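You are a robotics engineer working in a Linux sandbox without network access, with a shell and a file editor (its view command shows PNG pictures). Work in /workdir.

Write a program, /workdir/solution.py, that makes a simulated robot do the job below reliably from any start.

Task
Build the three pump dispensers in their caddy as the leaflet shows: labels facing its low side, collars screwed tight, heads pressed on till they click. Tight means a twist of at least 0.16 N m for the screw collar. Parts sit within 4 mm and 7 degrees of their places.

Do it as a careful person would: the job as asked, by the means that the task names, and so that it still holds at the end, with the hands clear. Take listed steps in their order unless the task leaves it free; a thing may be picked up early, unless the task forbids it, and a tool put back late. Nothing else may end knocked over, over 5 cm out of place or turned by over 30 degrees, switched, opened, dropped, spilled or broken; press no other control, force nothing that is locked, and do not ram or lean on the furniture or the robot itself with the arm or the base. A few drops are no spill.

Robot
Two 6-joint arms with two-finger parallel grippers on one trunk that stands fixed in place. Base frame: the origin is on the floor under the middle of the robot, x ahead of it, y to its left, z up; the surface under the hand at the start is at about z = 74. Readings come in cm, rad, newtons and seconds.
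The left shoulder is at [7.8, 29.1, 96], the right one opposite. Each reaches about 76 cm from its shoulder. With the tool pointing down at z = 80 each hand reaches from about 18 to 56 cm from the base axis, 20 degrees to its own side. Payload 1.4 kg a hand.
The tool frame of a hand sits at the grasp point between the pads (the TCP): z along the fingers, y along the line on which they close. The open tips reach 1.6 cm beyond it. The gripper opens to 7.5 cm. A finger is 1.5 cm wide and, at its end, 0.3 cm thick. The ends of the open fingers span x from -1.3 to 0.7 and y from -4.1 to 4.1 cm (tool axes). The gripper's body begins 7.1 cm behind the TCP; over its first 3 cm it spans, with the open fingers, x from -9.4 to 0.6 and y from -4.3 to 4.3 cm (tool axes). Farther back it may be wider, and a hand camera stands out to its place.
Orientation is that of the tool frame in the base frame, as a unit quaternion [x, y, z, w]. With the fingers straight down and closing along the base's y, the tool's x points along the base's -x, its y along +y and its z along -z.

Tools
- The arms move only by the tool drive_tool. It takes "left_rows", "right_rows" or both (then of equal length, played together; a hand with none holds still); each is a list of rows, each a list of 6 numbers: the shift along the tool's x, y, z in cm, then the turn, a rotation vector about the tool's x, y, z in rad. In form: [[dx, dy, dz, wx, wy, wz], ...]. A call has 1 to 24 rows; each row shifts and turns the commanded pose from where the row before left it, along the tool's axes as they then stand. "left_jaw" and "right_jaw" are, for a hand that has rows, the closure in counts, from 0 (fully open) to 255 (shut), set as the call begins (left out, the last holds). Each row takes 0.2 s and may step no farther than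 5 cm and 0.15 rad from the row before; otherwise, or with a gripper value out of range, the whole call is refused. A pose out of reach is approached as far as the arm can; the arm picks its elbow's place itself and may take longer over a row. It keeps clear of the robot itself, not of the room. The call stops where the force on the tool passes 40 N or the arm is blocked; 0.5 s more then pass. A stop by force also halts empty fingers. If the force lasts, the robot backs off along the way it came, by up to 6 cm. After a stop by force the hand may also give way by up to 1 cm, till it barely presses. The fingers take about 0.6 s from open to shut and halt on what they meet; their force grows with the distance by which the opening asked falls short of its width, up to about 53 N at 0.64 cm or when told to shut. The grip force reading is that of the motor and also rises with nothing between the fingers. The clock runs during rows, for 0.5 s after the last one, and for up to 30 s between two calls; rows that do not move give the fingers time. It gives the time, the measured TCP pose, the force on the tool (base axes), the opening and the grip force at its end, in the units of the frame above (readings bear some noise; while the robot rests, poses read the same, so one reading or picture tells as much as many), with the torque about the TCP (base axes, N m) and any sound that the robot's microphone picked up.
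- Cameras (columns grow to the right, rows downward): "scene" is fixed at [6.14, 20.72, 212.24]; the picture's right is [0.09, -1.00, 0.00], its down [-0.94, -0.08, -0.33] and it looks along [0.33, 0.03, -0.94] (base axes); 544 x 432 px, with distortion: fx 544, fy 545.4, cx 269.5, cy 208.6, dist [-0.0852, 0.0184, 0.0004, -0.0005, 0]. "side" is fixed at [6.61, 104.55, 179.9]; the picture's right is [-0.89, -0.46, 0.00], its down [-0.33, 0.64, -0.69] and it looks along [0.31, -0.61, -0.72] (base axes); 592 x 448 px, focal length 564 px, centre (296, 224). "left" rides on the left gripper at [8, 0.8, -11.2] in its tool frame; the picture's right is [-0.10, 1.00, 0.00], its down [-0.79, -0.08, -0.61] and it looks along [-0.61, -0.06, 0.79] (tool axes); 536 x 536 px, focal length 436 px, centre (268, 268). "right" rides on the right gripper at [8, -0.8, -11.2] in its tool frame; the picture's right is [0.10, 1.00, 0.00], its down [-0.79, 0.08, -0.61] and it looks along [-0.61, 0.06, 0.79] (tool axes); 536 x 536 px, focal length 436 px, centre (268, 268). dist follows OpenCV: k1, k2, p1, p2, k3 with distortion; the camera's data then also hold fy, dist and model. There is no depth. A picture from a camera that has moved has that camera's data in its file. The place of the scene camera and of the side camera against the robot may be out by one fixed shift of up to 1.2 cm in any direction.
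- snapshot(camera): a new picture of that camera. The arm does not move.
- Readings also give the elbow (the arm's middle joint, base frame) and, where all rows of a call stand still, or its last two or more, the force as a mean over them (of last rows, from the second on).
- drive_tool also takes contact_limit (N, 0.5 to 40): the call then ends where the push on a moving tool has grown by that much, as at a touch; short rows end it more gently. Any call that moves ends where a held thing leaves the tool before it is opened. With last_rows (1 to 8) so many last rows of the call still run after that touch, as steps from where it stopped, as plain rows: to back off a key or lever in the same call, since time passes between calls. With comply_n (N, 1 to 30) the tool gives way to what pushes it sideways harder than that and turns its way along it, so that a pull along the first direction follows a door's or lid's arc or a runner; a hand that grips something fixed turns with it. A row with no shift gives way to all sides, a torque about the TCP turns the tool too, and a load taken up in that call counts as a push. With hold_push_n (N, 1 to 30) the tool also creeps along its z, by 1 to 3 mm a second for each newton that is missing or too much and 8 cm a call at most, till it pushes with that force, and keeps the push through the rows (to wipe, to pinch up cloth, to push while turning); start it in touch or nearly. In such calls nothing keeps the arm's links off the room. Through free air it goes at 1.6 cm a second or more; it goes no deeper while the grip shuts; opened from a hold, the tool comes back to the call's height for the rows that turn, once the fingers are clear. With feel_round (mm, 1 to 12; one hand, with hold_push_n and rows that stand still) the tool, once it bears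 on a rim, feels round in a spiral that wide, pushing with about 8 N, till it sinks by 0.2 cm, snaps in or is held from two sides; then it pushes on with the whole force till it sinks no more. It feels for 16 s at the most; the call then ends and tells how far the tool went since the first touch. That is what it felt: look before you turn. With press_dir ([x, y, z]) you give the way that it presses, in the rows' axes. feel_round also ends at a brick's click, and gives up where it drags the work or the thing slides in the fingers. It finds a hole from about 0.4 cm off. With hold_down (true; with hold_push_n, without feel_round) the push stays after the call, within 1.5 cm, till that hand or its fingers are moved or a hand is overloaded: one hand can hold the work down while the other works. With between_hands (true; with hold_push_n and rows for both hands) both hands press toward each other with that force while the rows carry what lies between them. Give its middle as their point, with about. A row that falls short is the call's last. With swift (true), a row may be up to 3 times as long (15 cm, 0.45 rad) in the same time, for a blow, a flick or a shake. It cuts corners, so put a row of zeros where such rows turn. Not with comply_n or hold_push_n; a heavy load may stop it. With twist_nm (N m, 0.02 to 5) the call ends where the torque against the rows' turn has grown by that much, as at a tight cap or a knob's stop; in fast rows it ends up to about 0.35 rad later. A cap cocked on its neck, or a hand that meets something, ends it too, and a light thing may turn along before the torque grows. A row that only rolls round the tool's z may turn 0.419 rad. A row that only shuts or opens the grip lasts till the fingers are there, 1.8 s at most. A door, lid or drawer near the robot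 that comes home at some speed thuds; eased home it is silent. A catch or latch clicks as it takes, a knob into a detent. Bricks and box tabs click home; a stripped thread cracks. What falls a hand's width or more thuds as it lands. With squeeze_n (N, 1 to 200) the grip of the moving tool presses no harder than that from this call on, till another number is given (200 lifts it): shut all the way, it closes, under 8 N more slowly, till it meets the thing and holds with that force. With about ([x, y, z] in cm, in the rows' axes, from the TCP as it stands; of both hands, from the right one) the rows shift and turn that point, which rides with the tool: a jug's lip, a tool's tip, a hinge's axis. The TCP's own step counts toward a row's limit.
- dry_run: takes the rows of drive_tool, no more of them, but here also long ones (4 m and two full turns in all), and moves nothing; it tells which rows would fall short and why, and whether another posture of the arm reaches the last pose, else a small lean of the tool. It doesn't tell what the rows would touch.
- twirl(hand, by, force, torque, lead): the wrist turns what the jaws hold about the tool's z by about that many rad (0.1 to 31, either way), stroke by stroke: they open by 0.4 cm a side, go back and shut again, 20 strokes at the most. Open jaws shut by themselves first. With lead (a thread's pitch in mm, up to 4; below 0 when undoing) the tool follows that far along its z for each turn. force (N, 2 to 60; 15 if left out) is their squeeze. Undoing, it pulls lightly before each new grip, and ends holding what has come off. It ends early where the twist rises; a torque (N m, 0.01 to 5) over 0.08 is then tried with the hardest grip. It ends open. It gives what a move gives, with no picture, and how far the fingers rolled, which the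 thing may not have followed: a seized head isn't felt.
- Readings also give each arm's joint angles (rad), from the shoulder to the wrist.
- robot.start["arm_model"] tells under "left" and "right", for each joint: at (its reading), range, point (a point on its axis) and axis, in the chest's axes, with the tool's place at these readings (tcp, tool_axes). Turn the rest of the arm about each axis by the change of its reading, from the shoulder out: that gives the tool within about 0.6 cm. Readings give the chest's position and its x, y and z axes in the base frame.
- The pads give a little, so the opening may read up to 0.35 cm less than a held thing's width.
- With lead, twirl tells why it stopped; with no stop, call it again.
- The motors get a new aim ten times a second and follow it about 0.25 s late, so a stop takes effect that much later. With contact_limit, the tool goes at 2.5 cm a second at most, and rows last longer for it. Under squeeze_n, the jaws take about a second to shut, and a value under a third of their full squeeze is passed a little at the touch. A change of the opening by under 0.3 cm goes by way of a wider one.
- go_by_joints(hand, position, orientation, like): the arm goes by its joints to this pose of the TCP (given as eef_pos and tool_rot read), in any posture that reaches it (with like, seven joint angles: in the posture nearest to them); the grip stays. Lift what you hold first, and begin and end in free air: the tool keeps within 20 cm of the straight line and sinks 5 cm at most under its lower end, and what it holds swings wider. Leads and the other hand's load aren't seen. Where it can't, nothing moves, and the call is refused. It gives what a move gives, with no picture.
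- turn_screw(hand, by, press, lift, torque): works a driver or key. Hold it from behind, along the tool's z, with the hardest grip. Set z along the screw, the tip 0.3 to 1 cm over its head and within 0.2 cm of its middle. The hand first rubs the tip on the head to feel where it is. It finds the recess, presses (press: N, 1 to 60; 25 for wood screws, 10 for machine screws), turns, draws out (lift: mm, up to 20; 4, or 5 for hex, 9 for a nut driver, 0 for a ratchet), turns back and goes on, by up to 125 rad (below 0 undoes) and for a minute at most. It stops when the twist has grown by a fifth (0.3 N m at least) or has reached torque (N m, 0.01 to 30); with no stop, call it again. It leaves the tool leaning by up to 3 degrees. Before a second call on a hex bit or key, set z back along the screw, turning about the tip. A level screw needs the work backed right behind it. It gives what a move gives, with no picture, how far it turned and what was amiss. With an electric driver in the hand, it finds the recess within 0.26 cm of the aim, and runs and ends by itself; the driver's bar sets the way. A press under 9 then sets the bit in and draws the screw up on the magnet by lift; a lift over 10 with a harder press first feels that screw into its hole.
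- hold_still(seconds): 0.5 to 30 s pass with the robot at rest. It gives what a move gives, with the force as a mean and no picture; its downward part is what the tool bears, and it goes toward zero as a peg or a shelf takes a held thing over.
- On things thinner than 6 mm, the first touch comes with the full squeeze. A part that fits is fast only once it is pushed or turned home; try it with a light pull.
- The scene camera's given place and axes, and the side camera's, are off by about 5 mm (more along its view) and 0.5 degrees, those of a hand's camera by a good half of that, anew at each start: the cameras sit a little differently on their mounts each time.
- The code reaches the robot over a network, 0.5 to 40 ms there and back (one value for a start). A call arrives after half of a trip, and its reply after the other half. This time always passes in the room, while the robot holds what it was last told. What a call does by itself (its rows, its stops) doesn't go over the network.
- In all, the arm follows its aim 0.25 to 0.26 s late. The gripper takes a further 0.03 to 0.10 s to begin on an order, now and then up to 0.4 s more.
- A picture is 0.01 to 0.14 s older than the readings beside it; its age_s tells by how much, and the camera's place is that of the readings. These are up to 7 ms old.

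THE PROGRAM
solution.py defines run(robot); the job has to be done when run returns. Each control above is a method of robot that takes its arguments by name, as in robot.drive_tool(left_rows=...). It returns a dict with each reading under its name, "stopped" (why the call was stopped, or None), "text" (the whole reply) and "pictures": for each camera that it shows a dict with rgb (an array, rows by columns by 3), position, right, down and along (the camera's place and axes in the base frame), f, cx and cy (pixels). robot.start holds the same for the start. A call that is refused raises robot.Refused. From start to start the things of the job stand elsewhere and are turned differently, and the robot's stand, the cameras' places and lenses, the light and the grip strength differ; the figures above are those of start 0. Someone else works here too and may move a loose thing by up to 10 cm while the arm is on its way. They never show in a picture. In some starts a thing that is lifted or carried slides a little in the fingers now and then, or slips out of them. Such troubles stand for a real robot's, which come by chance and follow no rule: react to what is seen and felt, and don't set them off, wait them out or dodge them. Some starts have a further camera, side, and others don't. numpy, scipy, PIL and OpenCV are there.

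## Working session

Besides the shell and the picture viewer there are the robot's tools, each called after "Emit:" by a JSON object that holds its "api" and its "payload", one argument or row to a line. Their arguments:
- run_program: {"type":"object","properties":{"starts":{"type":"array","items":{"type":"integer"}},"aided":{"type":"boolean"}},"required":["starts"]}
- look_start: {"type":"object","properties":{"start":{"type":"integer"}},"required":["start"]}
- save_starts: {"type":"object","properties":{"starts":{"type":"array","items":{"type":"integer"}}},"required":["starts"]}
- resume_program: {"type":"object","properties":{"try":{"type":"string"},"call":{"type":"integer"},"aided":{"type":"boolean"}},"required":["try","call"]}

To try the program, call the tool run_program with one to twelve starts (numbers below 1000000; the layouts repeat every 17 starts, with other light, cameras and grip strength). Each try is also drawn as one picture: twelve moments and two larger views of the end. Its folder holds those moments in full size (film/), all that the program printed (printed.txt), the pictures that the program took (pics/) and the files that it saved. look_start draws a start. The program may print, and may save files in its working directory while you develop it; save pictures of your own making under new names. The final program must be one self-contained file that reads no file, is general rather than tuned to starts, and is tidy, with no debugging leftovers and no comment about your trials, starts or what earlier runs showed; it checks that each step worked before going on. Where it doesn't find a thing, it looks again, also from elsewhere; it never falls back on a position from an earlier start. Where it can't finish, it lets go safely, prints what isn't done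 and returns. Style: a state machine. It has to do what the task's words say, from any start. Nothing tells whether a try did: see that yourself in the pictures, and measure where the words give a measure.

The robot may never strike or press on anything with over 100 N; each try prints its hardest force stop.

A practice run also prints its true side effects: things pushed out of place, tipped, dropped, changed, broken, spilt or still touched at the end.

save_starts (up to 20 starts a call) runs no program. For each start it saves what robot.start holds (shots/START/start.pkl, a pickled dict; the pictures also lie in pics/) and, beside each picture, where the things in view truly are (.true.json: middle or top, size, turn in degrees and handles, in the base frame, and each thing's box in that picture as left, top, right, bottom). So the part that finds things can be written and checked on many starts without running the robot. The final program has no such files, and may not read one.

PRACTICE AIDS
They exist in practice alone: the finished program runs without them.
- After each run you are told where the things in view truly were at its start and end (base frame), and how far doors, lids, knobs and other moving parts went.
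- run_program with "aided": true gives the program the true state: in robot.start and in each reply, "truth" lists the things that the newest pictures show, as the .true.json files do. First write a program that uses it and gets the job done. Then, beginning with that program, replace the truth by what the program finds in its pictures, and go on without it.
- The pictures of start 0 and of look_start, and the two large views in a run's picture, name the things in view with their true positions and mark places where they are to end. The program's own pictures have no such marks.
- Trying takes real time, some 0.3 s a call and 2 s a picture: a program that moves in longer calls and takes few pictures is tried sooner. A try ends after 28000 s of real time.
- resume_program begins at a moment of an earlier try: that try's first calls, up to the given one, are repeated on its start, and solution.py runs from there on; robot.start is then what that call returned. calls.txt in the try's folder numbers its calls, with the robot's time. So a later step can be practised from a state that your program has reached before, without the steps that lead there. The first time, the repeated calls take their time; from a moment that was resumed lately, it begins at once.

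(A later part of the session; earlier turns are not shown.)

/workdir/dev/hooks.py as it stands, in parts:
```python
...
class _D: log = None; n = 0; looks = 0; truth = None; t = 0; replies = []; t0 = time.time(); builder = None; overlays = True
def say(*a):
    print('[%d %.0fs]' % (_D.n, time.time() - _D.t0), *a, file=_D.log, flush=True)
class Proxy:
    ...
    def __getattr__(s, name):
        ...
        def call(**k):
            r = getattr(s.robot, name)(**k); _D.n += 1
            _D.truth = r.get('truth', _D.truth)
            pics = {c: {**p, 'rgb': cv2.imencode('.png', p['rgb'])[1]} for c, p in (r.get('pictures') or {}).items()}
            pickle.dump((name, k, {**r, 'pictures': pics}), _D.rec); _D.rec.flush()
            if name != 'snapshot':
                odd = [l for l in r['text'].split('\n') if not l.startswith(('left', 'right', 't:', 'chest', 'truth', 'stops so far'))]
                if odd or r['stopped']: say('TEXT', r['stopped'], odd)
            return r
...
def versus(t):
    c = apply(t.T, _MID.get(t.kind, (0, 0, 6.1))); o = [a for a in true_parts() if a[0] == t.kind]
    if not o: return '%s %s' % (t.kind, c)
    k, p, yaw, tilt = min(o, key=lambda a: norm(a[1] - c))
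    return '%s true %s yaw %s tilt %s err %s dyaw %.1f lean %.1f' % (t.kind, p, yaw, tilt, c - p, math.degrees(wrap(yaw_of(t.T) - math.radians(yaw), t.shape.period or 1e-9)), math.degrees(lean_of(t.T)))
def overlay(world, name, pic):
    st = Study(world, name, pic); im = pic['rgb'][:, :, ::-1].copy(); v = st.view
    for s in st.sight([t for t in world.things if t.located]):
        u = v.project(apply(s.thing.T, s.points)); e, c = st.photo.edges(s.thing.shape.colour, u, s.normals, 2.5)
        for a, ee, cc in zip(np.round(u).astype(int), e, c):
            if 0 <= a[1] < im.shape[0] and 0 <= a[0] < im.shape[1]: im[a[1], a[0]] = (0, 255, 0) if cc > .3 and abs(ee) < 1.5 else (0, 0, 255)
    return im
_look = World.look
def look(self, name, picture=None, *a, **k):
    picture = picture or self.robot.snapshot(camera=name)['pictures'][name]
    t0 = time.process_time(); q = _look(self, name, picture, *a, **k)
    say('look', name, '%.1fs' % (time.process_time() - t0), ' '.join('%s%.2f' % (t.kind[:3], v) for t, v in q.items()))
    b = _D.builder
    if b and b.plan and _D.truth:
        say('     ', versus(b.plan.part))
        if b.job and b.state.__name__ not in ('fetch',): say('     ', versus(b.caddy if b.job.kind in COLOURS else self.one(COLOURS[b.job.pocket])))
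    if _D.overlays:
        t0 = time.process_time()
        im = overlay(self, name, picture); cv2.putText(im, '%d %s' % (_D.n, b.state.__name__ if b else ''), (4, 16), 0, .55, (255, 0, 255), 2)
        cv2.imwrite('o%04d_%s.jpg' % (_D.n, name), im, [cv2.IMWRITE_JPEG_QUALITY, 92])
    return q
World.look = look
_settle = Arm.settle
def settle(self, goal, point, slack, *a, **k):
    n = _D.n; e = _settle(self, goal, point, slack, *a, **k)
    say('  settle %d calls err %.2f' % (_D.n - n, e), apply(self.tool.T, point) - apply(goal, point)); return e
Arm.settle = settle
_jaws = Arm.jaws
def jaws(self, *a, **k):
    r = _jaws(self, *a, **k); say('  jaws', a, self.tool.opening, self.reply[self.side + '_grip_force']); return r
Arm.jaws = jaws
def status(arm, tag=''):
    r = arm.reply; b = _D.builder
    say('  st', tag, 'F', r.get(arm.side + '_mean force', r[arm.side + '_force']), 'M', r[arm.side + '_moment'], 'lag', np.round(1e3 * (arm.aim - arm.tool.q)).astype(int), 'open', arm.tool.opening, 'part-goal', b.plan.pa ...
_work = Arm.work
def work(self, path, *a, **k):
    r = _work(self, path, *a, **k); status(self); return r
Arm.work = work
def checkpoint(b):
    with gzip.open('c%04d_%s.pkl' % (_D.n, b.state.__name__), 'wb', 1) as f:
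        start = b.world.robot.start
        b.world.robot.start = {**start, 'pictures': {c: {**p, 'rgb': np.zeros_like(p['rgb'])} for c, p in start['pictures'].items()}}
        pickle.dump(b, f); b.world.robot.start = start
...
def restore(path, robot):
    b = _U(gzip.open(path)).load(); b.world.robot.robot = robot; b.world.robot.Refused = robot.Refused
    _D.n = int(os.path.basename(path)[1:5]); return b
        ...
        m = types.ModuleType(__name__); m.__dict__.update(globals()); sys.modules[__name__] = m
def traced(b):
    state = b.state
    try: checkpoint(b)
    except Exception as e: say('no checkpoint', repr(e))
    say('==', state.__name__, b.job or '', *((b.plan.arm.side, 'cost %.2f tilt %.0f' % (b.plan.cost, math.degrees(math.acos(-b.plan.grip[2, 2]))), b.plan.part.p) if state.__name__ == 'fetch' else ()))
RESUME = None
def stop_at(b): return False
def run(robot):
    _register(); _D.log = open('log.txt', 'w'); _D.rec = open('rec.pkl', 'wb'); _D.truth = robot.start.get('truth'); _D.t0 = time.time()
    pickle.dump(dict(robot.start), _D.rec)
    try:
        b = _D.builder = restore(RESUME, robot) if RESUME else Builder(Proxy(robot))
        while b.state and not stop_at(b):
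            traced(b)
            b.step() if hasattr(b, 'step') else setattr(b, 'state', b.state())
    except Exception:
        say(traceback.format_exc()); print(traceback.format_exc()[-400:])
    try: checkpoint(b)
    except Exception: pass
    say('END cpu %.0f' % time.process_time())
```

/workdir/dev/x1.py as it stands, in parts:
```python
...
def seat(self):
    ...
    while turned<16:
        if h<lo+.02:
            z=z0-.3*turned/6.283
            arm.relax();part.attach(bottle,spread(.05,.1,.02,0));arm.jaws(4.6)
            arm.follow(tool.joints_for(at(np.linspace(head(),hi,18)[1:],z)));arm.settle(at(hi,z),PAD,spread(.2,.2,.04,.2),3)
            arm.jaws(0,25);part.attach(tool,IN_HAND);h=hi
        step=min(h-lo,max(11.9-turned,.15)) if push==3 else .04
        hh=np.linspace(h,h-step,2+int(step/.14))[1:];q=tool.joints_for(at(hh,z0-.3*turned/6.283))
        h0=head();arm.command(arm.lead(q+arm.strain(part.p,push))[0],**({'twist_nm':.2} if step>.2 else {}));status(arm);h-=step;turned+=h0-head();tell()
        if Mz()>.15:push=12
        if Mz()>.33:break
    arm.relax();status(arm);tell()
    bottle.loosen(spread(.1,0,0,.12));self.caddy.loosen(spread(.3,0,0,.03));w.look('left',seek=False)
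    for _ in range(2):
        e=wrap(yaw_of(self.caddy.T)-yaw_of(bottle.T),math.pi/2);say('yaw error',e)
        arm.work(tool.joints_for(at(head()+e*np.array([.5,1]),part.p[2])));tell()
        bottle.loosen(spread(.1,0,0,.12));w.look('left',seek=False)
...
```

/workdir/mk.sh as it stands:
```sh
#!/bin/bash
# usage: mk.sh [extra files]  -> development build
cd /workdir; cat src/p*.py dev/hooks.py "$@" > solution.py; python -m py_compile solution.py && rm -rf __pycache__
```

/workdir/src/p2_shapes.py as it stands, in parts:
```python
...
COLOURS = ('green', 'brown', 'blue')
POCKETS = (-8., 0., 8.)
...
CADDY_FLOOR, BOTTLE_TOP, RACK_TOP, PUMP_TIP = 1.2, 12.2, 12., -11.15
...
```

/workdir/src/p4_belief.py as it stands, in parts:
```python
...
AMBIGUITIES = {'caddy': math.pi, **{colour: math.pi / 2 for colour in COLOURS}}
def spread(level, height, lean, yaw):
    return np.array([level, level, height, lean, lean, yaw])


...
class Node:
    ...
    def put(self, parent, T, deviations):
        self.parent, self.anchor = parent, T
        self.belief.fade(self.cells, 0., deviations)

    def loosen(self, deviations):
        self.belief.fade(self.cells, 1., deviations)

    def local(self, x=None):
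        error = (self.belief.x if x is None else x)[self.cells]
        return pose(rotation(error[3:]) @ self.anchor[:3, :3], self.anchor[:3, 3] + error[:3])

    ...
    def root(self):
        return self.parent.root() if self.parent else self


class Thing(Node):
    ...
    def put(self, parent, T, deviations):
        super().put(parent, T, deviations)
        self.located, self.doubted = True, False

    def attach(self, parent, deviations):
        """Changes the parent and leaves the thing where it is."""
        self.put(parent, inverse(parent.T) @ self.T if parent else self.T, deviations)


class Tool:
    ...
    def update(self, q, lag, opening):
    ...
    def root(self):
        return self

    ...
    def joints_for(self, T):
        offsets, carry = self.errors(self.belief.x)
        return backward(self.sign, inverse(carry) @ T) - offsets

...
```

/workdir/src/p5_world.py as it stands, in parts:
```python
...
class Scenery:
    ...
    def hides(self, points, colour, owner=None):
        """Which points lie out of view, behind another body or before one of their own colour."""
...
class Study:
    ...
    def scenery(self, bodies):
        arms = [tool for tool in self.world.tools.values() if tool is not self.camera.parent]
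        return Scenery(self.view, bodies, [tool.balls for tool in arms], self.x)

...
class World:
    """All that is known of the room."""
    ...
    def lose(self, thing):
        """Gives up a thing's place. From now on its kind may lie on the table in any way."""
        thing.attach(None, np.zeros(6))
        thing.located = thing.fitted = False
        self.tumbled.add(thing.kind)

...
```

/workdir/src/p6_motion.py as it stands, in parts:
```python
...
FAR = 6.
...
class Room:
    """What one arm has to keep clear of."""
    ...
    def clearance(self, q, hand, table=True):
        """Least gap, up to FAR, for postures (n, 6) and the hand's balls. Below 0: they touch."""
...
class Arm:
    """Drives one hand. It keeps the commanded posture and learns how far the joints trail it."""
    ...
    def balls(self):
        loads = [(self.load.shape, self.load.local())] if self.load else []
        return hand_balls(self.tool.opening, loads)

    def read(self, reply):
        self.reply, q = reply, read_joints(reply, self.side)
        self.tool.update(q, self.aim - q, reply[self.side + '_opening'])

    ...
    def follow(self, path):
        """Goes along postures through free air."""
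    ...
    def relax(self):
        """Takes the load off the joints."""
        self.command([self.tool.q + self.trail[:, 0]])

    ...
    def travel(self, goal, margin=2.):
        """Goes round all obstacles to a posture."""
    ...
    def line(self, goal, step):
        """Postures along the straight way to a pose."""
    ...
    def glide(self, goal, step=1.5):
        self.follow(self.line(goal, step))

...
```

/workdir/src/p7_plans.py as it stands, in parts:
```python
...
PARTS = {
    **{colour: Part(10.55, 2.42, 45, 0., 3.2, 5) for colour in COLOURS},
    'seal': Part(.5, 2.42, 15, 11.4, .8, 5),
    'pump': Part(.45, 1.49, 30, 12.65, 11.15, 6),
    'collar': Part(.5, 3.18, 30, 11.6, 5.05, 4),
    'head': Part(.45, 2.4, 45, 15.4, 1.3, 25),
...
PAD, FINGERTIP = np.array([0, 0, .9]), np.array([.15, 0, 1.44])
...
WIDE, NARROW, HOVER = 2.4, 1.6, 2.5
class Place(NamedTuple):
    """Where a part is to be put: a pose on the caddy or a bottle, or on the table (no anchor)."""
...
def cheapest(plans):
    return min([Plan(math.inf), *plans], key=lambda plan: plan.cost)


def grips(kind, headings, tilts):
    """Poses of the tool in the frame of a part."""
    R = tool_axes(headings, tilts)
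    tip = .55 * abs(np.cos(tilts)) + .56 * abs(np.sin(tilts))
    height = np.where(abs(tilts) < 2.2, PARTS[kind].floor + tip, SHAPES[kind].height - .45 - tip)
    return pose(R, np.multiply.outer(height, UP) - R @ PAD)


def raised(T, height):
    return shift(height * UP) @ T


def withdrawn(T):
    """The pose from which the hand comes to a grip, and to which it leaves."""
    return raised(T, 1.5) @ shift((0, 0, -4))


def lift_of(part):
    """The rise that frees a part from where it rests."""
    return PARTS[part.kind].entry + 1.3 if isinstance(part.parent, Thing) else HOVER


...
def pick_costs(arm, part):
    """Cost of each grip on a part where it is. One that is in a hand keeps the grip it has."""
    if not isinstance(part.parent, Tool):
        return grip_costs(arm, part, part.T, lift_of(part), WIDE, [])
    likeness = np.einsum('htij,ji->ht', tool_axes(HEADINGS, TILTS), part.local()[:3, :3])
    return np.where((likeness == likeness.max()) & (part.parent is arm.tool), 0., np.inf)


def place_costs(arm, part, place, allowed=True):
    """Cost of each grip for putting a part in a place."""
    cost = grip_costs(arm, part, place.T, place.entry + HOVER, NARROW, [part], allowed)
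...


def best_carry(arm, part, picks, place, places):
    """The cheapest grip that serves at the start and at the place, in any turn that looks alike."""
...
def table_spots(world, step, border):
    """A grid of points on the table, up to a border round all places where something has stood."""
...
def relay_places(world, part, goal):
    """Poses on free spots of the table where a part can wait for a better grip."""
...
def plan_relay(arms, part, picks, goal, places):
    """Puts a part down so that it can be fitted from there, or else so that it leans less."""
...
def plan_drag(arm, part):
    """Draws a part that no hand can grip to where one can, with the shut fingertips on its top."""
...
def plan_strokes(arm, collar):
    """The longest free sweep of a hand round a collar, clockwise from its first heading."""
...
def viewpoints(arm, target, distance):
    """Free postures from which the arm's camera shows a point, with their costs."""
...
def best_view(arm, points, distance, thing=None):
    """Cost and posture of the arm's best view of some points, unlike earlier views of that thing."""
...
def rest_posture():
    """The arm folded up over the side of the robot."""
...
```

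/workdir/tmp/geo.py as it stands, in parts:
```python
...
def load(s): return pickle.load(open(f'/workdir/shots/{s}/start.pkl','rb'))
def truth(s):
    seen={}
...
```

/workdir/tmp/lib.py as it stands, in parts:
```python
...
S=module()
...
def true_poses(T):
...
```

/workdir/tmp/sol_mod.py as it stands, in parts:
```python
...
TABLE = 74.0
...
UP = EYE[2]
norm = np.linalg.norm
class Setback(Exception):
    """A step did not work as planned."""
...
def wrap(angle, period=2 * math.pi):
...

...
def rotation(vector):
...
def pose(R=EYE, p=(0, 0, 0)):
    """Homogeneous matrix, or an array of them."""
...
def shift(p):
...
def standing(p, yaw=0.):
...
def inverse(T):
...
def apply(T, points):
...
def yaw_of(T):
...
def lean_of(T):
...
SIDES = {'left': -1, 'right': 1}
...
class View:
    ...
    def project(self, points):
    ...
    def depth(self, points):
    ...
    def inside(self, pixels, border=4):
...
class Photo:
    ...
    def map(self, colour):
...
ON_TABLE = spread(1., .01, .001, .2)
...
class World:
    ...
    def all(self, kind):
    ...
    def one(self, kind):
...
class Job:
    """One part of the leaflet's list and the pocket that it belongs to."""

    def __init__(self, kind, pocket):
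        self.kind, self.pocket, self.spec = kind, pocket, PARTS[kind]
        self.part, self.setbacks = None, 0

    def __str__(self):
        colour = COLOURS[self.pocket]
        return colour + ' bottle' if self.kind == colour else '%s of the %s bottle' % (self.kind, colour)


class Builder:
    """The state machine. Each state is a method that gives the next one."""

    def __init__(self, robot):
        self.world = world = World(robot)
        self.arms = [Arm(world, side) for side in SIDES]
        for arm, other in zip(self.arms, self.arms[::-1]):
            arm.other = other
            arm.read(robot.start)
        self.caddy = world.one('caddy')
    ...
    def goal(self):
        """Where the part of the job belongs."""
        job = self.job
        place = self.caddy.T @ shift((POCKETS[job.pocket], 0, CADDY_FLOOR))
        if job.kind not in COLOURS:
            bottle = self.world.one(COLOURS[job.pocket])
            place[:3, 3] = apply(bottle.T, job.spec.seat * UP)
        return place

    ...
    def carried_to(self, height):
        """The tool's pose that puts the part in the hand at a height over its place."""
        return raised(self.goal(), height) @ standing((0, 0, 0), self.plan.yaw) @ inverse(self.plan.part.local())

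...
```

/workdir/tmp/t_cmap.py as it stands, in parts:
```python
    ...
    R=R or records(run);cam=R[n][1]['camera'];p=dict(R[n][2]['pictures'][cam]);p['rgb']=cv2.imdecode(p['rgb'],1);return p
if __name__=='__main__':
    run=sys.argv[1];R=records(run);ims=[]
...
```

```bash
cd /workdir; cat > src/p8_task.py <<'E'


# -------------------------------------------------------------------------------------- task

IN_HAND = np.array([.15, .02, .12, .01, .03, .02])
LET_GO, SEATED = spread(.15, .15, .02, .04), spread(.05, .03, .004, .02)
PITCH, THREAD, FREE_RUN = .3, .6, 11.7
SNUG, TIGHT = .09, .27
PATIENCE = 16


class Job:
    """One part of the leaflet's list and the pocket that it belongs to."""

    def __init__(self, kind, pocket):
        self.kind, self.pocket, self.spec = kind, pocket, PARTS[kind]
        self.part, self.done, self.attempts, self.misfits = None, False, 0, 0
        self.turned, self.idle_twists, self.snug_at = 0., [], None

    def __str__(self):
        bottle = COLOURS[self.pocket] + ' bottle'
        return bottle if self.kind in COLOURS else '%s of the %s' % (self.kind, bottle)


class Builder:
    """The state machine. Each state is a method that gives the next one."""

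    def __init__(self, robot):
        self.world = world = World(robot)
        self.arms = [Arm(world, side) for side in SIDES]
        for arm, other in zip(self.arms, self.arms[::-1]):
            arm.other = other
            arm.read(robot.start)
        self.caddy = world.one('caddy')
        self.jobs = [Job(kind or colour, pocket) for kind in (None, 'seal', 'pump', 'collar', 'head')
                     for pocket, colour in enumerate(COLOURS)]
        self.job = self.plan = self.strokes = self.heading = self.way_out = self.unsearched = None
        self.state, self.setbacks = self.begin, 0

    def step(self):
        try:
            self.state = self.state()
        except (Setback, self.world.robot.Refused) as setback:
            print('%s: %s' % (self.job or 'start', setback))
            self.setbacks += 1
            self.state = self.recover if self.setbacks < 4 * PATIENCE else None

    # ---- looking

    def rest(self, arm):
        if norm(arm.tool.q - rest_posture()) > .2:
            arm.travel(rest_posture())

    def overview(self):
        """Looks through the fixed cameras."""
        for name in self.world.cameras:
            if name not in SIDES:
                self.world.look(name, seek=not all(thing.located for thing in self.world.things))

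    def view(self, points, distance, thing=None, arms=None):
        """Looks at some points with the hand that sees them best. Gives the study, if any."""
        arms = arms or [arm for arm in self.arms if not arm.load]
        (_, q), arm = min(((best_view(arm, points, distance, thing), arm) for arm in arms),
                          key=lambda offer: offer[0][0])
        if q is None:
            return None
        if arm.other in arms and Room(arm).clearance(q[None], arm.balls())[0] < FAR - .1:
            self.rest(arm.other)
        arm.travel(q)
        if thing:
            thing.viewpoints.append(self.world.cameras[arm.side].p)
        return self.world.look(arm.side, seek=not all(t.located for t in self.world.things))

    def examine(self, thing):
        """Looks at a thing from new sides until it is clear how it stands, or that it's gone."""
        misses = 0
        for _ in range(5):
            points = apply(thing.T, thing.shape.points[::1 + len(thing.shape.points) // 40])
            study = self.view(points, 24 + thing.shape.radius, thing)
            if study and thing in study.clear and not thing.ambiguous:
                return
            misses += bool(study and thing in study.missing)
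            if misses == 2:
                self.world.lose(thing)
            if not thing.located:
                break
        raise Setback('got no clear view of the %s' % thing.kind)

    def has_moved(self, arm, *things):
        """Looks with a hand's camera. Tells if one of these things isn't where it was."""
        before = [thing.middle for thing in things]
        study = self.world.look(arm.side)
        return any(thing in study.missing or not thing.located or norm(thing.middle - middle) > 2
                   for thing, middle in zip(things, before))

    def loose_parts(self):
        return [t for t in self.world.all(self.job.kind) if t.located and not t.fitted]

    def begin(self):
        pictures = self.world.robot.start['pictures']
        for name in sorted(pictures):
            self.world.look(name, pictures[name], seek=name not in SIDES)
        return self.survey

    def survey(self):
        for arm in self.arms:
            self.rest(arm)
        self.overview()
        for thing in (self.caddy, self.world.one('rack'), *map(self.world.one, COLOURS)):
            if thing.located and (thing.ambiguous or thing.kind == 'rack'):
                self.examine(thing)
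        return self.choose

    def search(self):
        """Goes over the table with the hands' cameras, from where the thing was last known."""
        world = self.world
        if self.caddy.located and self.loose_parts():
            self.unsearched = None
            return self.choose
        if self.unsearched is None:
            lost = [t for t in world.all(self.job.kind) if not t.located and t.p.any()]
            hint = lost[0].p if lost else (40, 10, TABLE)
            spots = table_spots(world, 5., 16)
            self.unsearched = spots[np.argsort(norm((spots - hint)[:, :2], axis=1))]
            world.tumbled.update([self.job.kind] * bool(self.job.attempts > 1))
        spots = self.unsearched
        if not len(spots):
            self.unsearched, self.job.attempts = None, self.job.attempts + PATIENCE // 3
            raise Setback('found nothing to go on with')
        self.unsearched = spots[1:]
        study = self.view(spots[norm(spots - spots[0], axis=1) < 9] + UP, 30)
        if study:
            seen = ~study.scenery(study.bodies).hides(spots + UP, None)
            seen &= study.view.inside(study.view.project(spots), 30) & (study.view.depth(spots) < 60)
            self.unsearched = spots[~seen & (norm(spots - spots[0], axis=1) > 6)]
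        return self.search

    # ---- planning

    def pending(self):
        """The first job that is still to do, unless an earlier one of its bottle has failed."""
        failed = {job.pocket for job in self.jobs if not job.done and job.attempts >= PATIENCE}
        return next((job for job in self.jobs if not job.done and job.pocket not in failed), None)

    def goal(self):
        """Where the part of the job belongs."""
        job = self.job
        if job.kind in COLOURS:
            return Place(self.caddy, shift((POCKETS[job.pocket], 0, CADDY_FLOOR)), job.spec.entry)
        bottle = self.world.one(COLOURS[job.pocket])
        yaw = yaw_of(self.caddy.T) - yaw_of(bottle.T)
        return Place(bottle, standing(job.spec.seat * UP, yaw), job.spec.entry)

    def choose(self):
        self.job = job = self.pending()
        held = [arm.load for arm in self.arms if arm.load]
        if held and not (job and job.kind == held[0].kind):
            return self.put_aside
        if not job:
            return self.finish
        job.attempts += 1
        if job.part:
            return self.take_collar
        if not held:
            self.overview()
        parts = held or self.loose_parts()
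        if not self.caddy.located or not parts:
            return self.search
        unclear = [t for t in (self.caddy, *parts) if t.ambiguous or t.doubted and t.root() is t]
        if unclear:
            self.examine(unclear[0])
            return self.choose
        self.plan = self.best_plan(parts)
        if not self.plan.arm:
            if len(parts) + sum(t.fitted for t in self.world.all(job.kind)) < len(self.world.all(job.kind)):
                self.unsearched = None
            raise Setback('no hand can take it')
        return self.align if held else self.approach

    def best_plan(self, parts):
        """Fits a part directly if that is easy enough, else by way of the table, else drags it."""
        arms, goal = self.arms, self.goal()
        places = {arm: place_costs(arm, parts[0], goal) for arm in arms}
        picks = {part: {arm: pick_costs(arm, part) for arm in arms} for part in parts}
        plan = cheapest(best_carry(arm, part, picks[part][arm], goal, places[arm])
                        for arm in arms for part in parts)
        if isinstance(parts[0].parent, Tool) and self.job.misfits % 3 == 2:
            plan = plan._replace(cost=plan.cost + 30)
        if plan.cost > 7:
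            plan = cheapest([plan, *(plan_relay(arms, part, picks[part], goal, places) for part in parts)])
        if not plan.arm:
            plan = cheapest(plan_drag(arm, part) for arm in arms for part in parts if not part.parent)
        return plan

    def put_aside(self):
        arm = next(arm for arm in self.arms if arm.load)
        part, picks = arm.load, pick_costs(arm, arm.load)
        self.plan = cheapest(best_carry(arm, part, picks, place, place_costs(arm, part, place))
                             for place in relay_places(self.world, part, Place(None, part.T, 0.)))
        if not self.plan.arm:
            raise Setback('found no place to put the %s down' % part.kind)
        return self.align

    # ---- fetching

    def reach(self, arm, part, grip, opening):
        """Brings a hand near a grip. Tells if the part is still there."""
        self.rest(arm.other)
        arm.jaws(opening)
        arm.travel(arm.tool.joints_for(withdrawn(part.T @ grip)))
        part.loosen(spread(.05, 0, 0, .01))
        return not self.has_moved(arm, part)

    def close_in(self, arm, part, grip):
        """Lines the open hand up with a grip by sight, and moves onto it."""
        near = grip @ shift((0, 0, -1.5))
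        self.way_out = arm, withdrawn(part.T @ grip)
        arm.glide(part.T @ near)
        arm.settle(part.T @ near, PAD, spread(.3, .5, .03, .05), 2)
        if self.has_moved(arm, part):
            raise Setback('the %s is no longer where it was' % part.kind)
        arm.glide(part.T @ grip, .7)
        arm.settle(part.T @ grip, PAD, spread(.15, .14, .025, .05), 5)

    def pinch(self, arm, part):
        spec = PARTS[part.kind]
        arm.jaws(0, spec.squeeze)
        if not .6 * spec.width < arm.tool.opening < spec.width + .6:
            raise Setback('the fingers did not close on the %s' % part.kind)

    def approach(self):
        _, arm, part, grip, place = self.plan
        dragging = place.entry == 0
        if not self.reach(arm, part, grip, 0 if dragging else PARTS[part.kind].width + WIDE):
            return self.choose
        return self.drag if dragging else self.grasp

    def grasp(self):
        _, arm, part, grip, _ = self.plan
        tool, lift = arm.tool, lift_of(part)
        self.close_in(arm, part, grip)
        self.pinch(arm, part)
        # The pads centre the part and set its axis square to the line on which they close.
        held = inverse(tool.T) @ part.T
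        axis, middle = held[:3, 2], apply(held, apply(grip, PAD))
        held = (pose(rotation(np.cross(axis, axis * (1, 0, 1))), middle * (1, 0, 1))
                @ shift(-middle) @ held)
        part.put(tool, held, IN_HAND)
        self.way_out = arm, raised(tool.T, lift)
        arm.glide(self.way_out[1], 1.)
        self.way_out = None
        self.world.look(arm.side)
        return self.align

    def drag(self):
        _, arm, part, grip, place = self.plan
        tool, move = arm.tool, place.T[:3, 3] - part.p
        self.way_out = arm, withdrawn(part.T @ grip)
        for height, slack in ((1.5, .4), (.5, .15)):
            arm.glide(raised(part.T @ grip, height))
            arm.settle(raised(part.T @ grip, height), FINGERTIP, spread(slack, .3, .06, .1), 3)
            self.world.look(arm.side)
        start, tip = part.T @ grip, apply(part.T @ grip, FINGERTIP)
        path = tool.joints_for(np.array([shift(share * move) @ start for share in np.linspace(0, 1, 20)]))
        arm.work([path[0], *(path + arm.strain(tip, 3))])
        part.put(None, shift((apply(tool.T, FINGERTIP) - tip) * (1, 1, 0)) @ part.T, ON_TABLE)
        self.world.tumbled.add(part.kind)
        self.leave(arm)
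        self.world.look(arm.side)
        return self.choose

    def leave(self, arm):
        self.way_out = arm, withdrawn(arm.tool.T)
        arm.glide(self.way_out[1])
        self.way_out = None

    # ---- fitting

    def carried_to(self, height):
        """The tool's pose that puts the part in the hand at a height over its place."""
        return raised(self.plan.place.T, height) @ inverse(self.plan.part.local())

    def offset(self):
        """How far the part is beside its place, and how far above it."""
        part, place = self.plan.part, self.plan.place
        error = apply(part.T, part.shape.bottom * UP) - apply(place.T, part.shape.bottom * UP)
        return norm(error[:2]), error[2]

    def align(self):
        _, arm, part, _, place = self.plan
        self.rest(arm.other)
        arm.travel(arm.tool.joints_for(self.carried_to(place.entry + HOVER)))
        if not place.anchor:
            self.world.look(arm.side, seek=True)
            return self.set_down
        self.caddy.loosen(spread(.08, 0, 0, .004))
        if place.anchor is not self.caddy:
            place.anchor.loosen(spread(.05, 0, 0, .02))
        if self.has_moved(arm, place.anchor):
            return self.choose
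        slack = spread(.07, .25, .02, .03 if part.shape.period else .3)
        for height, leeway, tries in ((.7, 2, 2), (.4, 1, 7)):
            goal, point = self.carried_to(place.entry + height), apply(part.local(), part.shape.bottom * UP)
            if leeway > 1:
                arm.glide(goal, .8)
            arm.settle(goal, point, leeway * slack, tries)
            if leeway > 1:
                self.world.look(arm.side)
        self.way_out = arm, self.carried_to(place.entry + HOVER)
        return {'pump': self.thread, 'head': self.press}.get(part.kind, self.seat)

    def lower(self, height, push):
        """Lowers the part to a height over its place, and pushes if it is held up."""
        arm = self.plan.arm
        path = arm.line(self.carried_to(height), .4)
        strain = arm.strain(self.plan.part.p, push)
        arm.work([*path, *(path[-1] + share * strain for share in (.3, .6, 1))])

    def misfit(self, reason):
        self.job.misfits += 1
        return Setback(reason)

    def set_down(self):
        self.way_out = self.plan.arm, self.plan.arm.tool.T
        self.lower(0, 2)
        return self.release

    def thread(self):
        """Leads the tip of a pump into the seal."""
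        _, arm, _, _, place = self.plan
        self.lower(place.entry - 3, 0)
        self.world.look(arm.side)
        beside, above = self.offset()
        if beside > .8 or above > place.entry - 2:
            raise self.misfit('the tube missed the neck')
        return self.seat

    def seat(self):
        self.lower(0, self.job.spec.push)
        if self.offset()[1] > .35:
            raise self.misfit('it did not go all the way in')
        return self.release

    def press(self):
        """Pushes a head onto its stem, harder and harder, until it clicks."""
        arm = self.plan.arm
        arm.sounds = ''
        for push in np.linspace(0, self.job.spec.push, 6)[1:]:
            self.lower(np.clip(self.offset()[1], 0, .8), push)
            if 'snap' in arm.sounds or 'click' in arm.sounds:
                return self.release
        raise self.misfit('it did not click')

    def release(self):
        _, arm, part, _, place = self.plan
        arm.relax()
        if place.anchor:
            part.attach(place.anchor, LET_GO)
        else:
            part.put(None, shift((part.p - place.T[:3, 3]) * (1, 1, 0)) @ place.T,
                     ON_TABLE * .3 if place.T[2, 2] > .99 else FALLEN)
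            self.world.tumbled.update([part.kind] * bool(place.T[2, 2] < .99))
        self.way_out = arm, withdrawn(arm.tool.T)
        arm.jaws(PARTS[part.kind].width + NARROW)
        self.leave(arm)
        self.world.look(arm.side)
        return self.verify if place.anchor else self.choose

    def verify(self):
        """Checks by sight that the part sits in its place."""
        job, (_, _, part, _, place) = self.job, self.plan
        if part.doubted:
            self.examine(part)
        beside, above = self.offset()
        error = inverse(place.T) @ part.T
        if (beside > .4 + .3 * (part.kind == 'pump') or abs(above) > .4 or lean_of(error) > .1
                or part.shape.period and abs(yaw_of(error)) > .1):
            raise self.misfit('it does not sit in its place')
        free = error if part.kind in COLOURS else np.eye(4)
        part.put(place.anchor, place.local @ standing(free[:3, 3] * (1, 1, 0), yaw_of(error)), SEATED)
        part.fitted, job.part, job.done = True, part, part.kind != 'collar'
        return self.choose

    # ---- screwing

    def round_collar(self, heading):
        return standing(self.job.part.p) @ grips('collar', heading, self.strokes.tilt + 0 * heading)

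    def hand_heading(self):
        T = self.strokes.arm.tool.T
        return self.heading + wrap(math.atan2(-T[0, 1], T[1, 1]) - self.heading)

    def take_collar(self):
        collar = self.job.part
        self.strokes = strokes = min((plan_strokes(arm, collar) for arm in self.arms),
                                     key=lambda plan: plan.cost)
        if math.isinf(strokes.cost):
            raise Setback('no hand can turn it')
        grip = inverse(collar.T) @ self.round_collar(strokes.first)
        if not self.reach(strokes.arm, collar, grip, self.job.spec.width + NARROW):
            self.examine(collar)
            return self.choose
        self.close_in(strokes.arm, collar, grip)
        self.pinch(strokes.arm, collar)
        self.heading = strokes.first
        return self.screw

    def swing_back(self):
        """Lets go of the collar and takes it again at the start of the stroke."""
        collar, (_, arm, _, first, _) = self.job.part, self.strokes
        arm.relax()
        arm.jaws(self.job.spec.width + NARROW)
        headings = np.linspace(self.heading, first, 2 + int((first - self.heading) / .13))
        arm.follow(arm.tool.joints_for(self.round_collar(headings[1:])))
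        collar.parent.loosen(spread(.05, 0, 0, .06))
        self.caddy.loosen(spread(.1, 0, 0, .01))
        self.world.look(arm.side)
        arm.settle(self.round_collar(first), PAD, spread(.17, .17, .035, .2), 4)
        self.pinch(arm, collar)
        self.heading = first
        return self.screw

    def screw(self):
        """Turns the collar briskly while it runs free, and then by small steps until it's tight.

        Toward the end the hand presses down, so that the caddy doesn't turn along.
        """
        job, (_, arm, _, first, last) = self.job, self.strokes
        collar, room = job.part, self.heading - last
        brisk = job.turned < FREE_RUN - .15 and job.snug_at is None
        if room < .03 or not brisk and job.turned < FREE_RUN + .1 and room < min(1.4, first - last - .3):
            return self.swing_back
        step = min(room, FREE_RUN - job.turned if brisk else .14 if job.snug_at is None else .05)
        headings = np.linspace(self.heading, self.heading - step, 2 + int(step / .14))[1:]
        path = arm.tool.joints_for(self.round_collar(headings)) + arm.strain(collar.p, 3 if brisk else 13)
        before = self.hand_heading()
        stopped = arm.work(path, **({'twist_nm': .25} if brisk else {}))
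        self.heading -= step
        job.turned += before - self.hand_heading()
        if stopped:
            self.heading = self.hand_heading()
        collar.anchor[2, 3] = job.spec.seat - min(PITCH * job.turned / (2 * math.pi), THREAD)
        self.way_out = arm, withdrawn(arm.tool.T)
        twist = arm.reply[arm.side + '_moment'][2]
        rise = twist - np.median(job.idle_twists[-3:] or [.05])
        if rise < SNUG or brisk and not stopped:
            job.idle_twists += [twist] * (job.snug_at is None)
        elif job.snug_at is None:
            job.snug_at = job.turned
        if rise > TIGHT and not brisk:
            return self.square
        if job.turned > (2 * FREE_RUN if job.snug_at is None else job.snug_at + 1):
            job.snug_at, job.turned = None, FREE_RUN
            raise Setback('it turns without getting tight')
        return self.screw

    def square(self):
        """Turns the bottle, which went along as far as its pocket lets it, back by its collar."""
        job, arm = self.job, self.strokes.arm
        bottle = job.part.parent
        arm.relax()
        self.caddy.loosen(spread(.3, 0, 0, .03))
        for _ in range(4):
            bottle.loosen(spread(.1, 0, 0, .1))
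            self.world.look(arm.side)
            error = wrap(yaw_of(self.caddy.T) - yaw_of(bottle.T), math.pi)
            if abs(error) < .03:
                break
            arm.work(arm.tool.joints_for(self.round_collar(self.hand_heading() + error * np.array([.5, 1]))))
        arm.relax()
        arm.jaws(job.spec.width + NARROW)
        self.leave(arm)
        bottle.loosen(spread(.05, 0, 0, .03))
        self.world.look(arm.side)
        if abs(wrap(yaw_of(self.caddy.T) - yaw_of(bottle.T), math.pi)) > .08:
            raise Setback('the bottle stands askew')
        job.done = True
        return self.choose

    # ---- setbacks and the end

    def recover(self):
        """Takes a hand out of a tight spot. It lets go of anything that it isn't carrying."""
        if self.way_out:
            (arm, way_out), self.way_out = self.way_out, None
            arm.relax()
            if not arm.load:
                arm.jaws(max(arm.tool.opening, PARTS[self.job.kind].width + NARROW))
            arm.glide(way_out, 1.)
        return self.choose

    def finish(self):
        for arm in self.arms:
            self.rest(arm)
        return None

    def report(self):
        undone = [str(job) for job in self.jobs if not job.done]
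        print('Not done: %s.' % ', '.join(undone) if undone else 'All three dispensers are built.')


def run(robot):
    builder = Builder(robot)
    while builder.state:
        builder.step()
    builder.report()
E
python - <<'E'
import re
s=open('/workdir/dev/hooks.py').read()
a=s.index('_look = World.look');b=s.index('_settle = Arm.settle')
s=s[:a]+'''_look = World.look
def look(self, name, picture=None, *a, **k):
    picture = picture or self.robot.snapshot(camera=name)['pictures'][name]
    t0 = time.process_time(); st = _look(self, name, picture, *a, **k); q = st.qualities
    say('look', name, '%.1fs' % (time.process_time() - t0), ' '.join('%s%.2f' % (t.kind[:3], v) for t, v in q.items() if name in SIDES or v < .5), *['MISS ' + t.kind for t in st.missing], *['v%s%.1f' % (t.kind[:3], t.votes) for t in q if t.kind in AMBIGUITIES and t.votes < 4 and name in SIDES])
    b = _D.builder
    if b and b.plan and b.plan.part and _D.truth and name in SIDES and b.job and b.state.__name__ not in ('choose', 'search'):
        say('     ', versus(b.plan.part), 'Q%.2f/%.2f' % (q.get(b.plan.part, -1), st.shares.get(b.plan.part, -1)), held(b.plan.part))
        if b.plan.place.anchor and b.state.__name__ not in ('approach', 'grasp'): say('     ', versus(b.plan.place.anchor))
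    if _D.overlays:
        im = overlay(self, name, picture); cv2.putText(im, '%d %s' % (_D.n, b.state.__name__ if b else ''), (4, 16), 0, .55, (255, 0, 255), 2)
        cv2.imwrite('o%04d_%s.jpg' % (_D.n, name), im, [cv2.IMWRITE_JPEG_QUALITY, 92])
    return st
def held(t):
    if not isinstance(t.parent, Tool): return ''
    e = t.belief.x[t.cells]; return 'inhand %s %s' % (e[:3], np.degrees(e[3:]).round(1))
World.look = look
_stand = World.stand
def stand(self, thing, T):
    was = thing.p if thing.located else None; _stand(self, thing, T)
    if _D.n > 0: say('  STAND from', was, versus(thing))
World.stand = stand
_print = print
def print(*a, **k):
    if 'file' not in k:
        say('PRINT', *a); a = ('[%d]' % _D.n, *a)
        b = _D.builder
        if b and b.plan and b.plan.part and _D.truth: say('     ', versus(b.plan.part))
    _print(*a, **k)
'''+s[b:]
s=s.replace("'part-goal', b.plan.part.p - b.goal()[:3, 3] if b.plan and b.job else '')","'off %.2f %.2f' % b.offset() if b.plan and b.plan.part else '', 'turned %.2f' % b.job.turned if b.job and b.job.turned else '')")
a=s.index('def traced(b)');b=s.index('RESUME = None')
s=s[:a]+'''def traced(b):
    name = b.state.__name__
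    if name == 'screw': return
    if name in ('choose', 'approach', 'align', 'recover', 'take_collar', 'thread', 'seat', 'press', 'drag', 'square'):
        try: checkpoint(b)
        except Exception as e: say('no checkpoint', repr(e))
    say('==', name, b.job or '', *((b.plan.arm.side, 'cost %.2f tilt %.0f' % (b.plan.cost, math.degrees(math.atan2(math.hypot(*b.plan.grip[:2, 2]), -b.plan.grip[2, 2])) * np.sign(-b.plan.grip[2, 0] or 1)), b.plan.part.p, '' if b.plan.place.anchor else 'RELAY %s' % b.plan.place.T[:3, 3]) if name == 'approach' else ()), (b.strokes.arm.side, np.round(b.strokes[2:], 2)) if name == 'square' else '')
'''+s[b:]
s=s.replace("b.step() if hasattr(b, 'step') else setattr(b, 'state', b.state())\n","b.step()\n        b.report()\n")
s=s.replace("        b = _D.builder = restore(RESUME, robot) if RESUME else Builder(Proxy(robot))","        b = _D.builder = restore(RESUME, robot) if RESUME else Builder(Proxy(robot))\n        resumed(b)")
s=s.replace("def stop_at(b): return False","def stop_at(b): return False\ndef resumed(b): pass")
s=s.replace("'stops so far'))]","'stops so far', 'heard: none'))]")
open('/workdir/dev/hooks.py','w').write(s)
E
cat > tmp/t_plan.py <<'E'
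from lib import *
from geo import load,truth
def world_from_truth(s):
    st=load(s);b=S.Builder(types.SimpleNamespace(start=st));w=b.world
    for n in ('scene','side'):
        if n in st['pictures']: w.look(n,st['pictures'][n],seek=True)
    for t in w.things:
        if t.kind not in('rack','leaflet','pump'):t.located=False
    pumps=[p for k,p,yaw in true_poses(truth(s)) if k=='pump']
    if len(pumps)==3:
        for t in w.all('pump'):t.located=False
        w.stand(w.one('rack'),S.standing((*np.mean(pumps,0)[:2],74),np.pi/2))
    for k,p,yaw in true_poses(truth(s)):
        if k=='pump':continue
        t=next((t for t in w.all(k) if not t.located),None)
        if t:t.put(None,S.standing((p[0],p[1],74),yaw),S.ON_TABLE*.1);w.footprints.append(p[:2])
    return b
def tilt(g): return math.degrees(math.atan2(-g[2,0],-g[2,2]))
if __name__=='__main__':
  for s in map(int,sys.argv[1:]):
    b=world_from_truth(s);w=b.world;o=[];t0=time.time()
    for job in b.jobs:
        b.job=job;txt=job.kind[:2]
        for _ in range(4):
            parts=b.loose_parts()
            if not parts:txt+=' none';break
            p=b.best_plan(parts)
            if not p.arm:txt+=' FAIL %s'%parts[0].p;break
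            txt+=' %s%s%.1f/%.0f'%('' if p.place.anchor else 'drag' if p.place.entry==0 else 'relay',p.arm.side[0].upper(),p.cost,tilt(p.grip))
            p.part.put(p.place.anchor,p.place.local,S.ON_TABLE*.1)
            if p.place.anchor:
                p.part.fitted=True
                if job.kind=='collar':
                    k=min((S.plan_strokes(a,p.part) for a in b.arms),key=lambda k:k.cost);txt+=' [%s %.0f %.1f]'%(k.arm.side[0],np.degrees(k.tilt),k.first-k.last)
                break
        o.append(txt)
    print(s,'%.0fs'%(time.time()-t0),' | '.join(o),flush=True)
E
cd tmp; export OMP_NUM_THREADS=1 OPENBLAS_NUM_THREADS=1; python -c "import lib"; (python t_plan.py 0 2 4 6 8 10 12 14 16 > a.txt 2>&1 & sleep 1; python t_plan.py 1 3 5 7 9 11 13 15 > b.txt 2>&1; wait); cat a.txt b.txt
```

```text
0 13s gr L0.7/10 | br L0.7/10 | bl L0.7/10 | se L0.7/10 | se L0.7/10 | se L1.2/25 | pu L1.5/35 | pu L1.9/45 | pu L2.3/50 | co L0.5/10 [l 10 2.6] | co L0.6/10 [l 10 2.6] | co dragR4.3/41 relayR4.8/45 L0.5/15 [l 10 2.6] | he L0.6/20 | he L2.1/45 | he L1.8/-10
2 27s gr L0.7/15 | br L0.8/20 | bl L1.1/30 | se L0.7/15 | se L0.7/15 | se L0.9/25 | pu L2.7/55 | pu R2.2/50 | pu R1.6/40 | co L0.6/20 [l 15 2.6] | co L0.7/25 [l 25 2.3] | co FAIL [59.4  1.4 74. ] | he L0.5/20 | he L0.9/30 | he relayL4.6/40 L1.0/30
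4 9s gr L3.6/60 | br L0.7/15 | bl L4.6/70 | se L0.7/10 | se L0.7/10 | se L0.7/5 | pu L0.8/20 | pu L0.8/20 | pu L0.9/25 | co L0.5/15 [l 10 2.6] | co L0.5/10 [l 10 2.6] | co L0.7/-10 [l 10 2.6] | he L0.7/20 | he L0.5/15 | he L1.7/30
6 30s gr L0.7/10 | br L0.9/20 | bl relayL4.3/80 L0.7/15 | se L0.7/10 | se L0.7/10 | se dragL3.2/0 L1.6/35 | pu L0.8/20 | pu L0.8/20 | pu L0.9/25 | co L0.5/10 [l 10 2.6] | co L0.5/10 [l 10 2.6] | co relayR5.0/-30 L0.5/15 [l 10 2.6] | he L0.5/15 | he L0.8/15 | he relayL4.2/40 L0.5/20
8 13s gr L0.8/20 | br L1.1/30 | bl L1.6/40 | se L0.7/15 | se L0.9/25 | se L1.4/35 | pu L2.8/55 | pu L3.7/65 | pu L4.9/75 | co L0.6/20 [l 20 2.3] | co L0.9/30 [l 30 1.9] | co L1.5/40 [l 40 1.2] | he L0.9/25 | he L2.5/-30 | he relayR5.4/40 L1.8/40
10 14s gr L1.8/40 | br L0.7/10 | bl L0.9/25 | se L0.7/10 | se L0.7/10 | se L0.8/20 | pu L1.1/30 | pu L1.3/35 | pu L1.9/45 | co L0.5/10 [l 10 2.6] | co L0.5/10 [l 10 2.6] | co L0.7/25 [l 10 2.6] | he L0.4/10 | he L0.7/10 | he relayL4.8/-30 L0.4/10
12 11s gr L0.8/15 | br L0.7/10 | bl L0.7/10 | se L0.7/15 | se L0.7/10 | se L0.7/10 | pu L1.6/40 | pu L2.2/50 | pu L2.9/55 | co L0.6/20 [l 20 2.3] | co L0.6/10 [l 10 2.6] | co L0.9/-5 [l 10 2.6] | he L0.6/20 | he L0.5/15 | he L0.6/10
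14 13s gr L0.9/25 | br L0.7/10 | bl L0.7/10 | se L0.7/10 | se L0.7/10 | se L0.7/10 | pu L1.8/40 | pu L2.2/50 | pu R2.2/45 | co L0.5/10 [l 10 2.6] | co L0.5/10 [l 10 2.6] | co L0.5/10 [l 10 2.6] | he L0.4/10 | he L0.5/20 | he dragR4.2/0 R2.2/45
16 48s gr L0.7/10 | br L1.1/30 | bl L0.7/10 | se L0.7/10 | se L0.7/10 | se L0.7/5 | pu L1.3/35 | pu L1.6/40 | pu L1.9/45 | co L0.5/10 [l 10 2.6] | co L0.5/10 [l 10 2.6] | co dragR4.4/-30 relayR4.4/40 L0.5/10 [l 10 2.6] | he L0.8/10 | he relayR4.1/40 L0.6/15 | he relayL4.6/-30 L0.7/20
1 11s gr L0.7/10 | br L0.7/15 | bl L0.7/10 | se L0.7/10 | se L0.7/10 | se L0.7/10 | pu L1.6/40 | pu L2.2/50 | pu R2.9/55 | co L0.5/10 [l 10 2.6] | co L0.5/10 [l 10 2.6] | co L0.6/20 [l 10 2.6] | he L0.7/15 | he L0.6/15 | he L1.0/30
3 25s gr L0.8/20 | br L0.7/15 | bl L1.7/40 | se L0.7/15 | se L0.7/15 | se L0.7/10 | pu R1.9/45 | pu L2.7/55 | pu L3.6/60 | co L0.7/20 [l 25 2.4] | co L2.0/35 [l 20 2.6] | co relayR4.0/-30 L0.6/15 [l 15 2.6] | he L0.9/25 | he L1.2/25 | he relayR4.0/-30 L0.5/20
5 35s gr L0.7/10 | br L0.7/10 | bl L0.7/15 | se L0.7/10 | se L0.7/10 | se L0.7/15 | pu L2.7/55 | pu R1.9/45 | pu R1.3/35 | co L0.5/10 [l 10 2.6] | co L0.8/25 [l 10 2.6] | co L1.2/35 [l 25 2.6] | he L0.5/15 | he relayR4.0/-30 L0.5/15 | he R1.9/-25
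7 11s gr L1.4/35 | br L0.7/10 | bl L0.7/10 | se L0.7/10 | se L0.7/10 | se L0.7/10 | pu L1.1/30 | pu L1.3/35 | pu L1.9/45 | co L0.5/10 [l 10 2.6] | co L0.5/5 [l 10 2.6] | co L0.5/5 [l 10 2.6] | he L0.8/20 | he L0.7/0 | he L3.1/40
9 21s gr L1.1/30 | br L0.9/25 | bl L0.7/10 | se L0.8/20 | se L0.7/10 | se L0.7/5 | pu L1.5/35 | pu L1.9/45 | pu L2.3/50 | co L0.9/30 [l 25 2.1] | co L1.0/-20 [l 10 2.6] | co R2.3/45 [l 10 2.6] | he L1.1/30 | he L0.9/20 | he relayR4.1/40 L0.5/15
11 46s gr L0.7/10 | br L0.8/20 | bl L3.4/60 | se L0.7/10 | se L0.7/10 | se L0.7/10 | pu L1.8/40 | pu L2.2/50 | pu R1.9/40 | co L0.5/10 [l 10 2.6] | co L0.5/10 [l 10 2.6] | co L0.6/20 [l 10 2.6] | he L0.5/15 | he relayR4.0/-30 L0.5/15 | he dragL2.2/-5 relayL4.8/25 L0.5/20
13 8s gr L0.7/10 | br L0.7/10 | bl L0.7/10 | se L0.7/10 | se L0.7/10 | se L0.7/10 | pu L0.9/25 | pu L0.9/25 | pu L1.1/30 | co L0.5/10 [l 10 2.6] | co L0.5/10 [l 10 2.6] | co L0.5/10 [l 10 2.6] | he L0.7/5 | he L0.8/0 | he L1.3/-5
15 29s gr L0.7/15 | br L0.7/15 | bl L0.9/20 | se L0.7/10 | se L0.7/15 | se L0.9/25 | pu L0.9/25 | pu L1.1/30 | pu L1.3/30 | co L0.5/15 [l 20 2.6] | co L0.8/20 [l 20 2.4] | co L1.4/-25 [l 25 2.1] | he L0.5/20 | he relayR4.1/40 L0.5/20 | he dragL2.8/17 relayL4.4/20 L0.7/25
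```

```bash
cd /workdir; ./mk.sh
```

```text
(no output)
```

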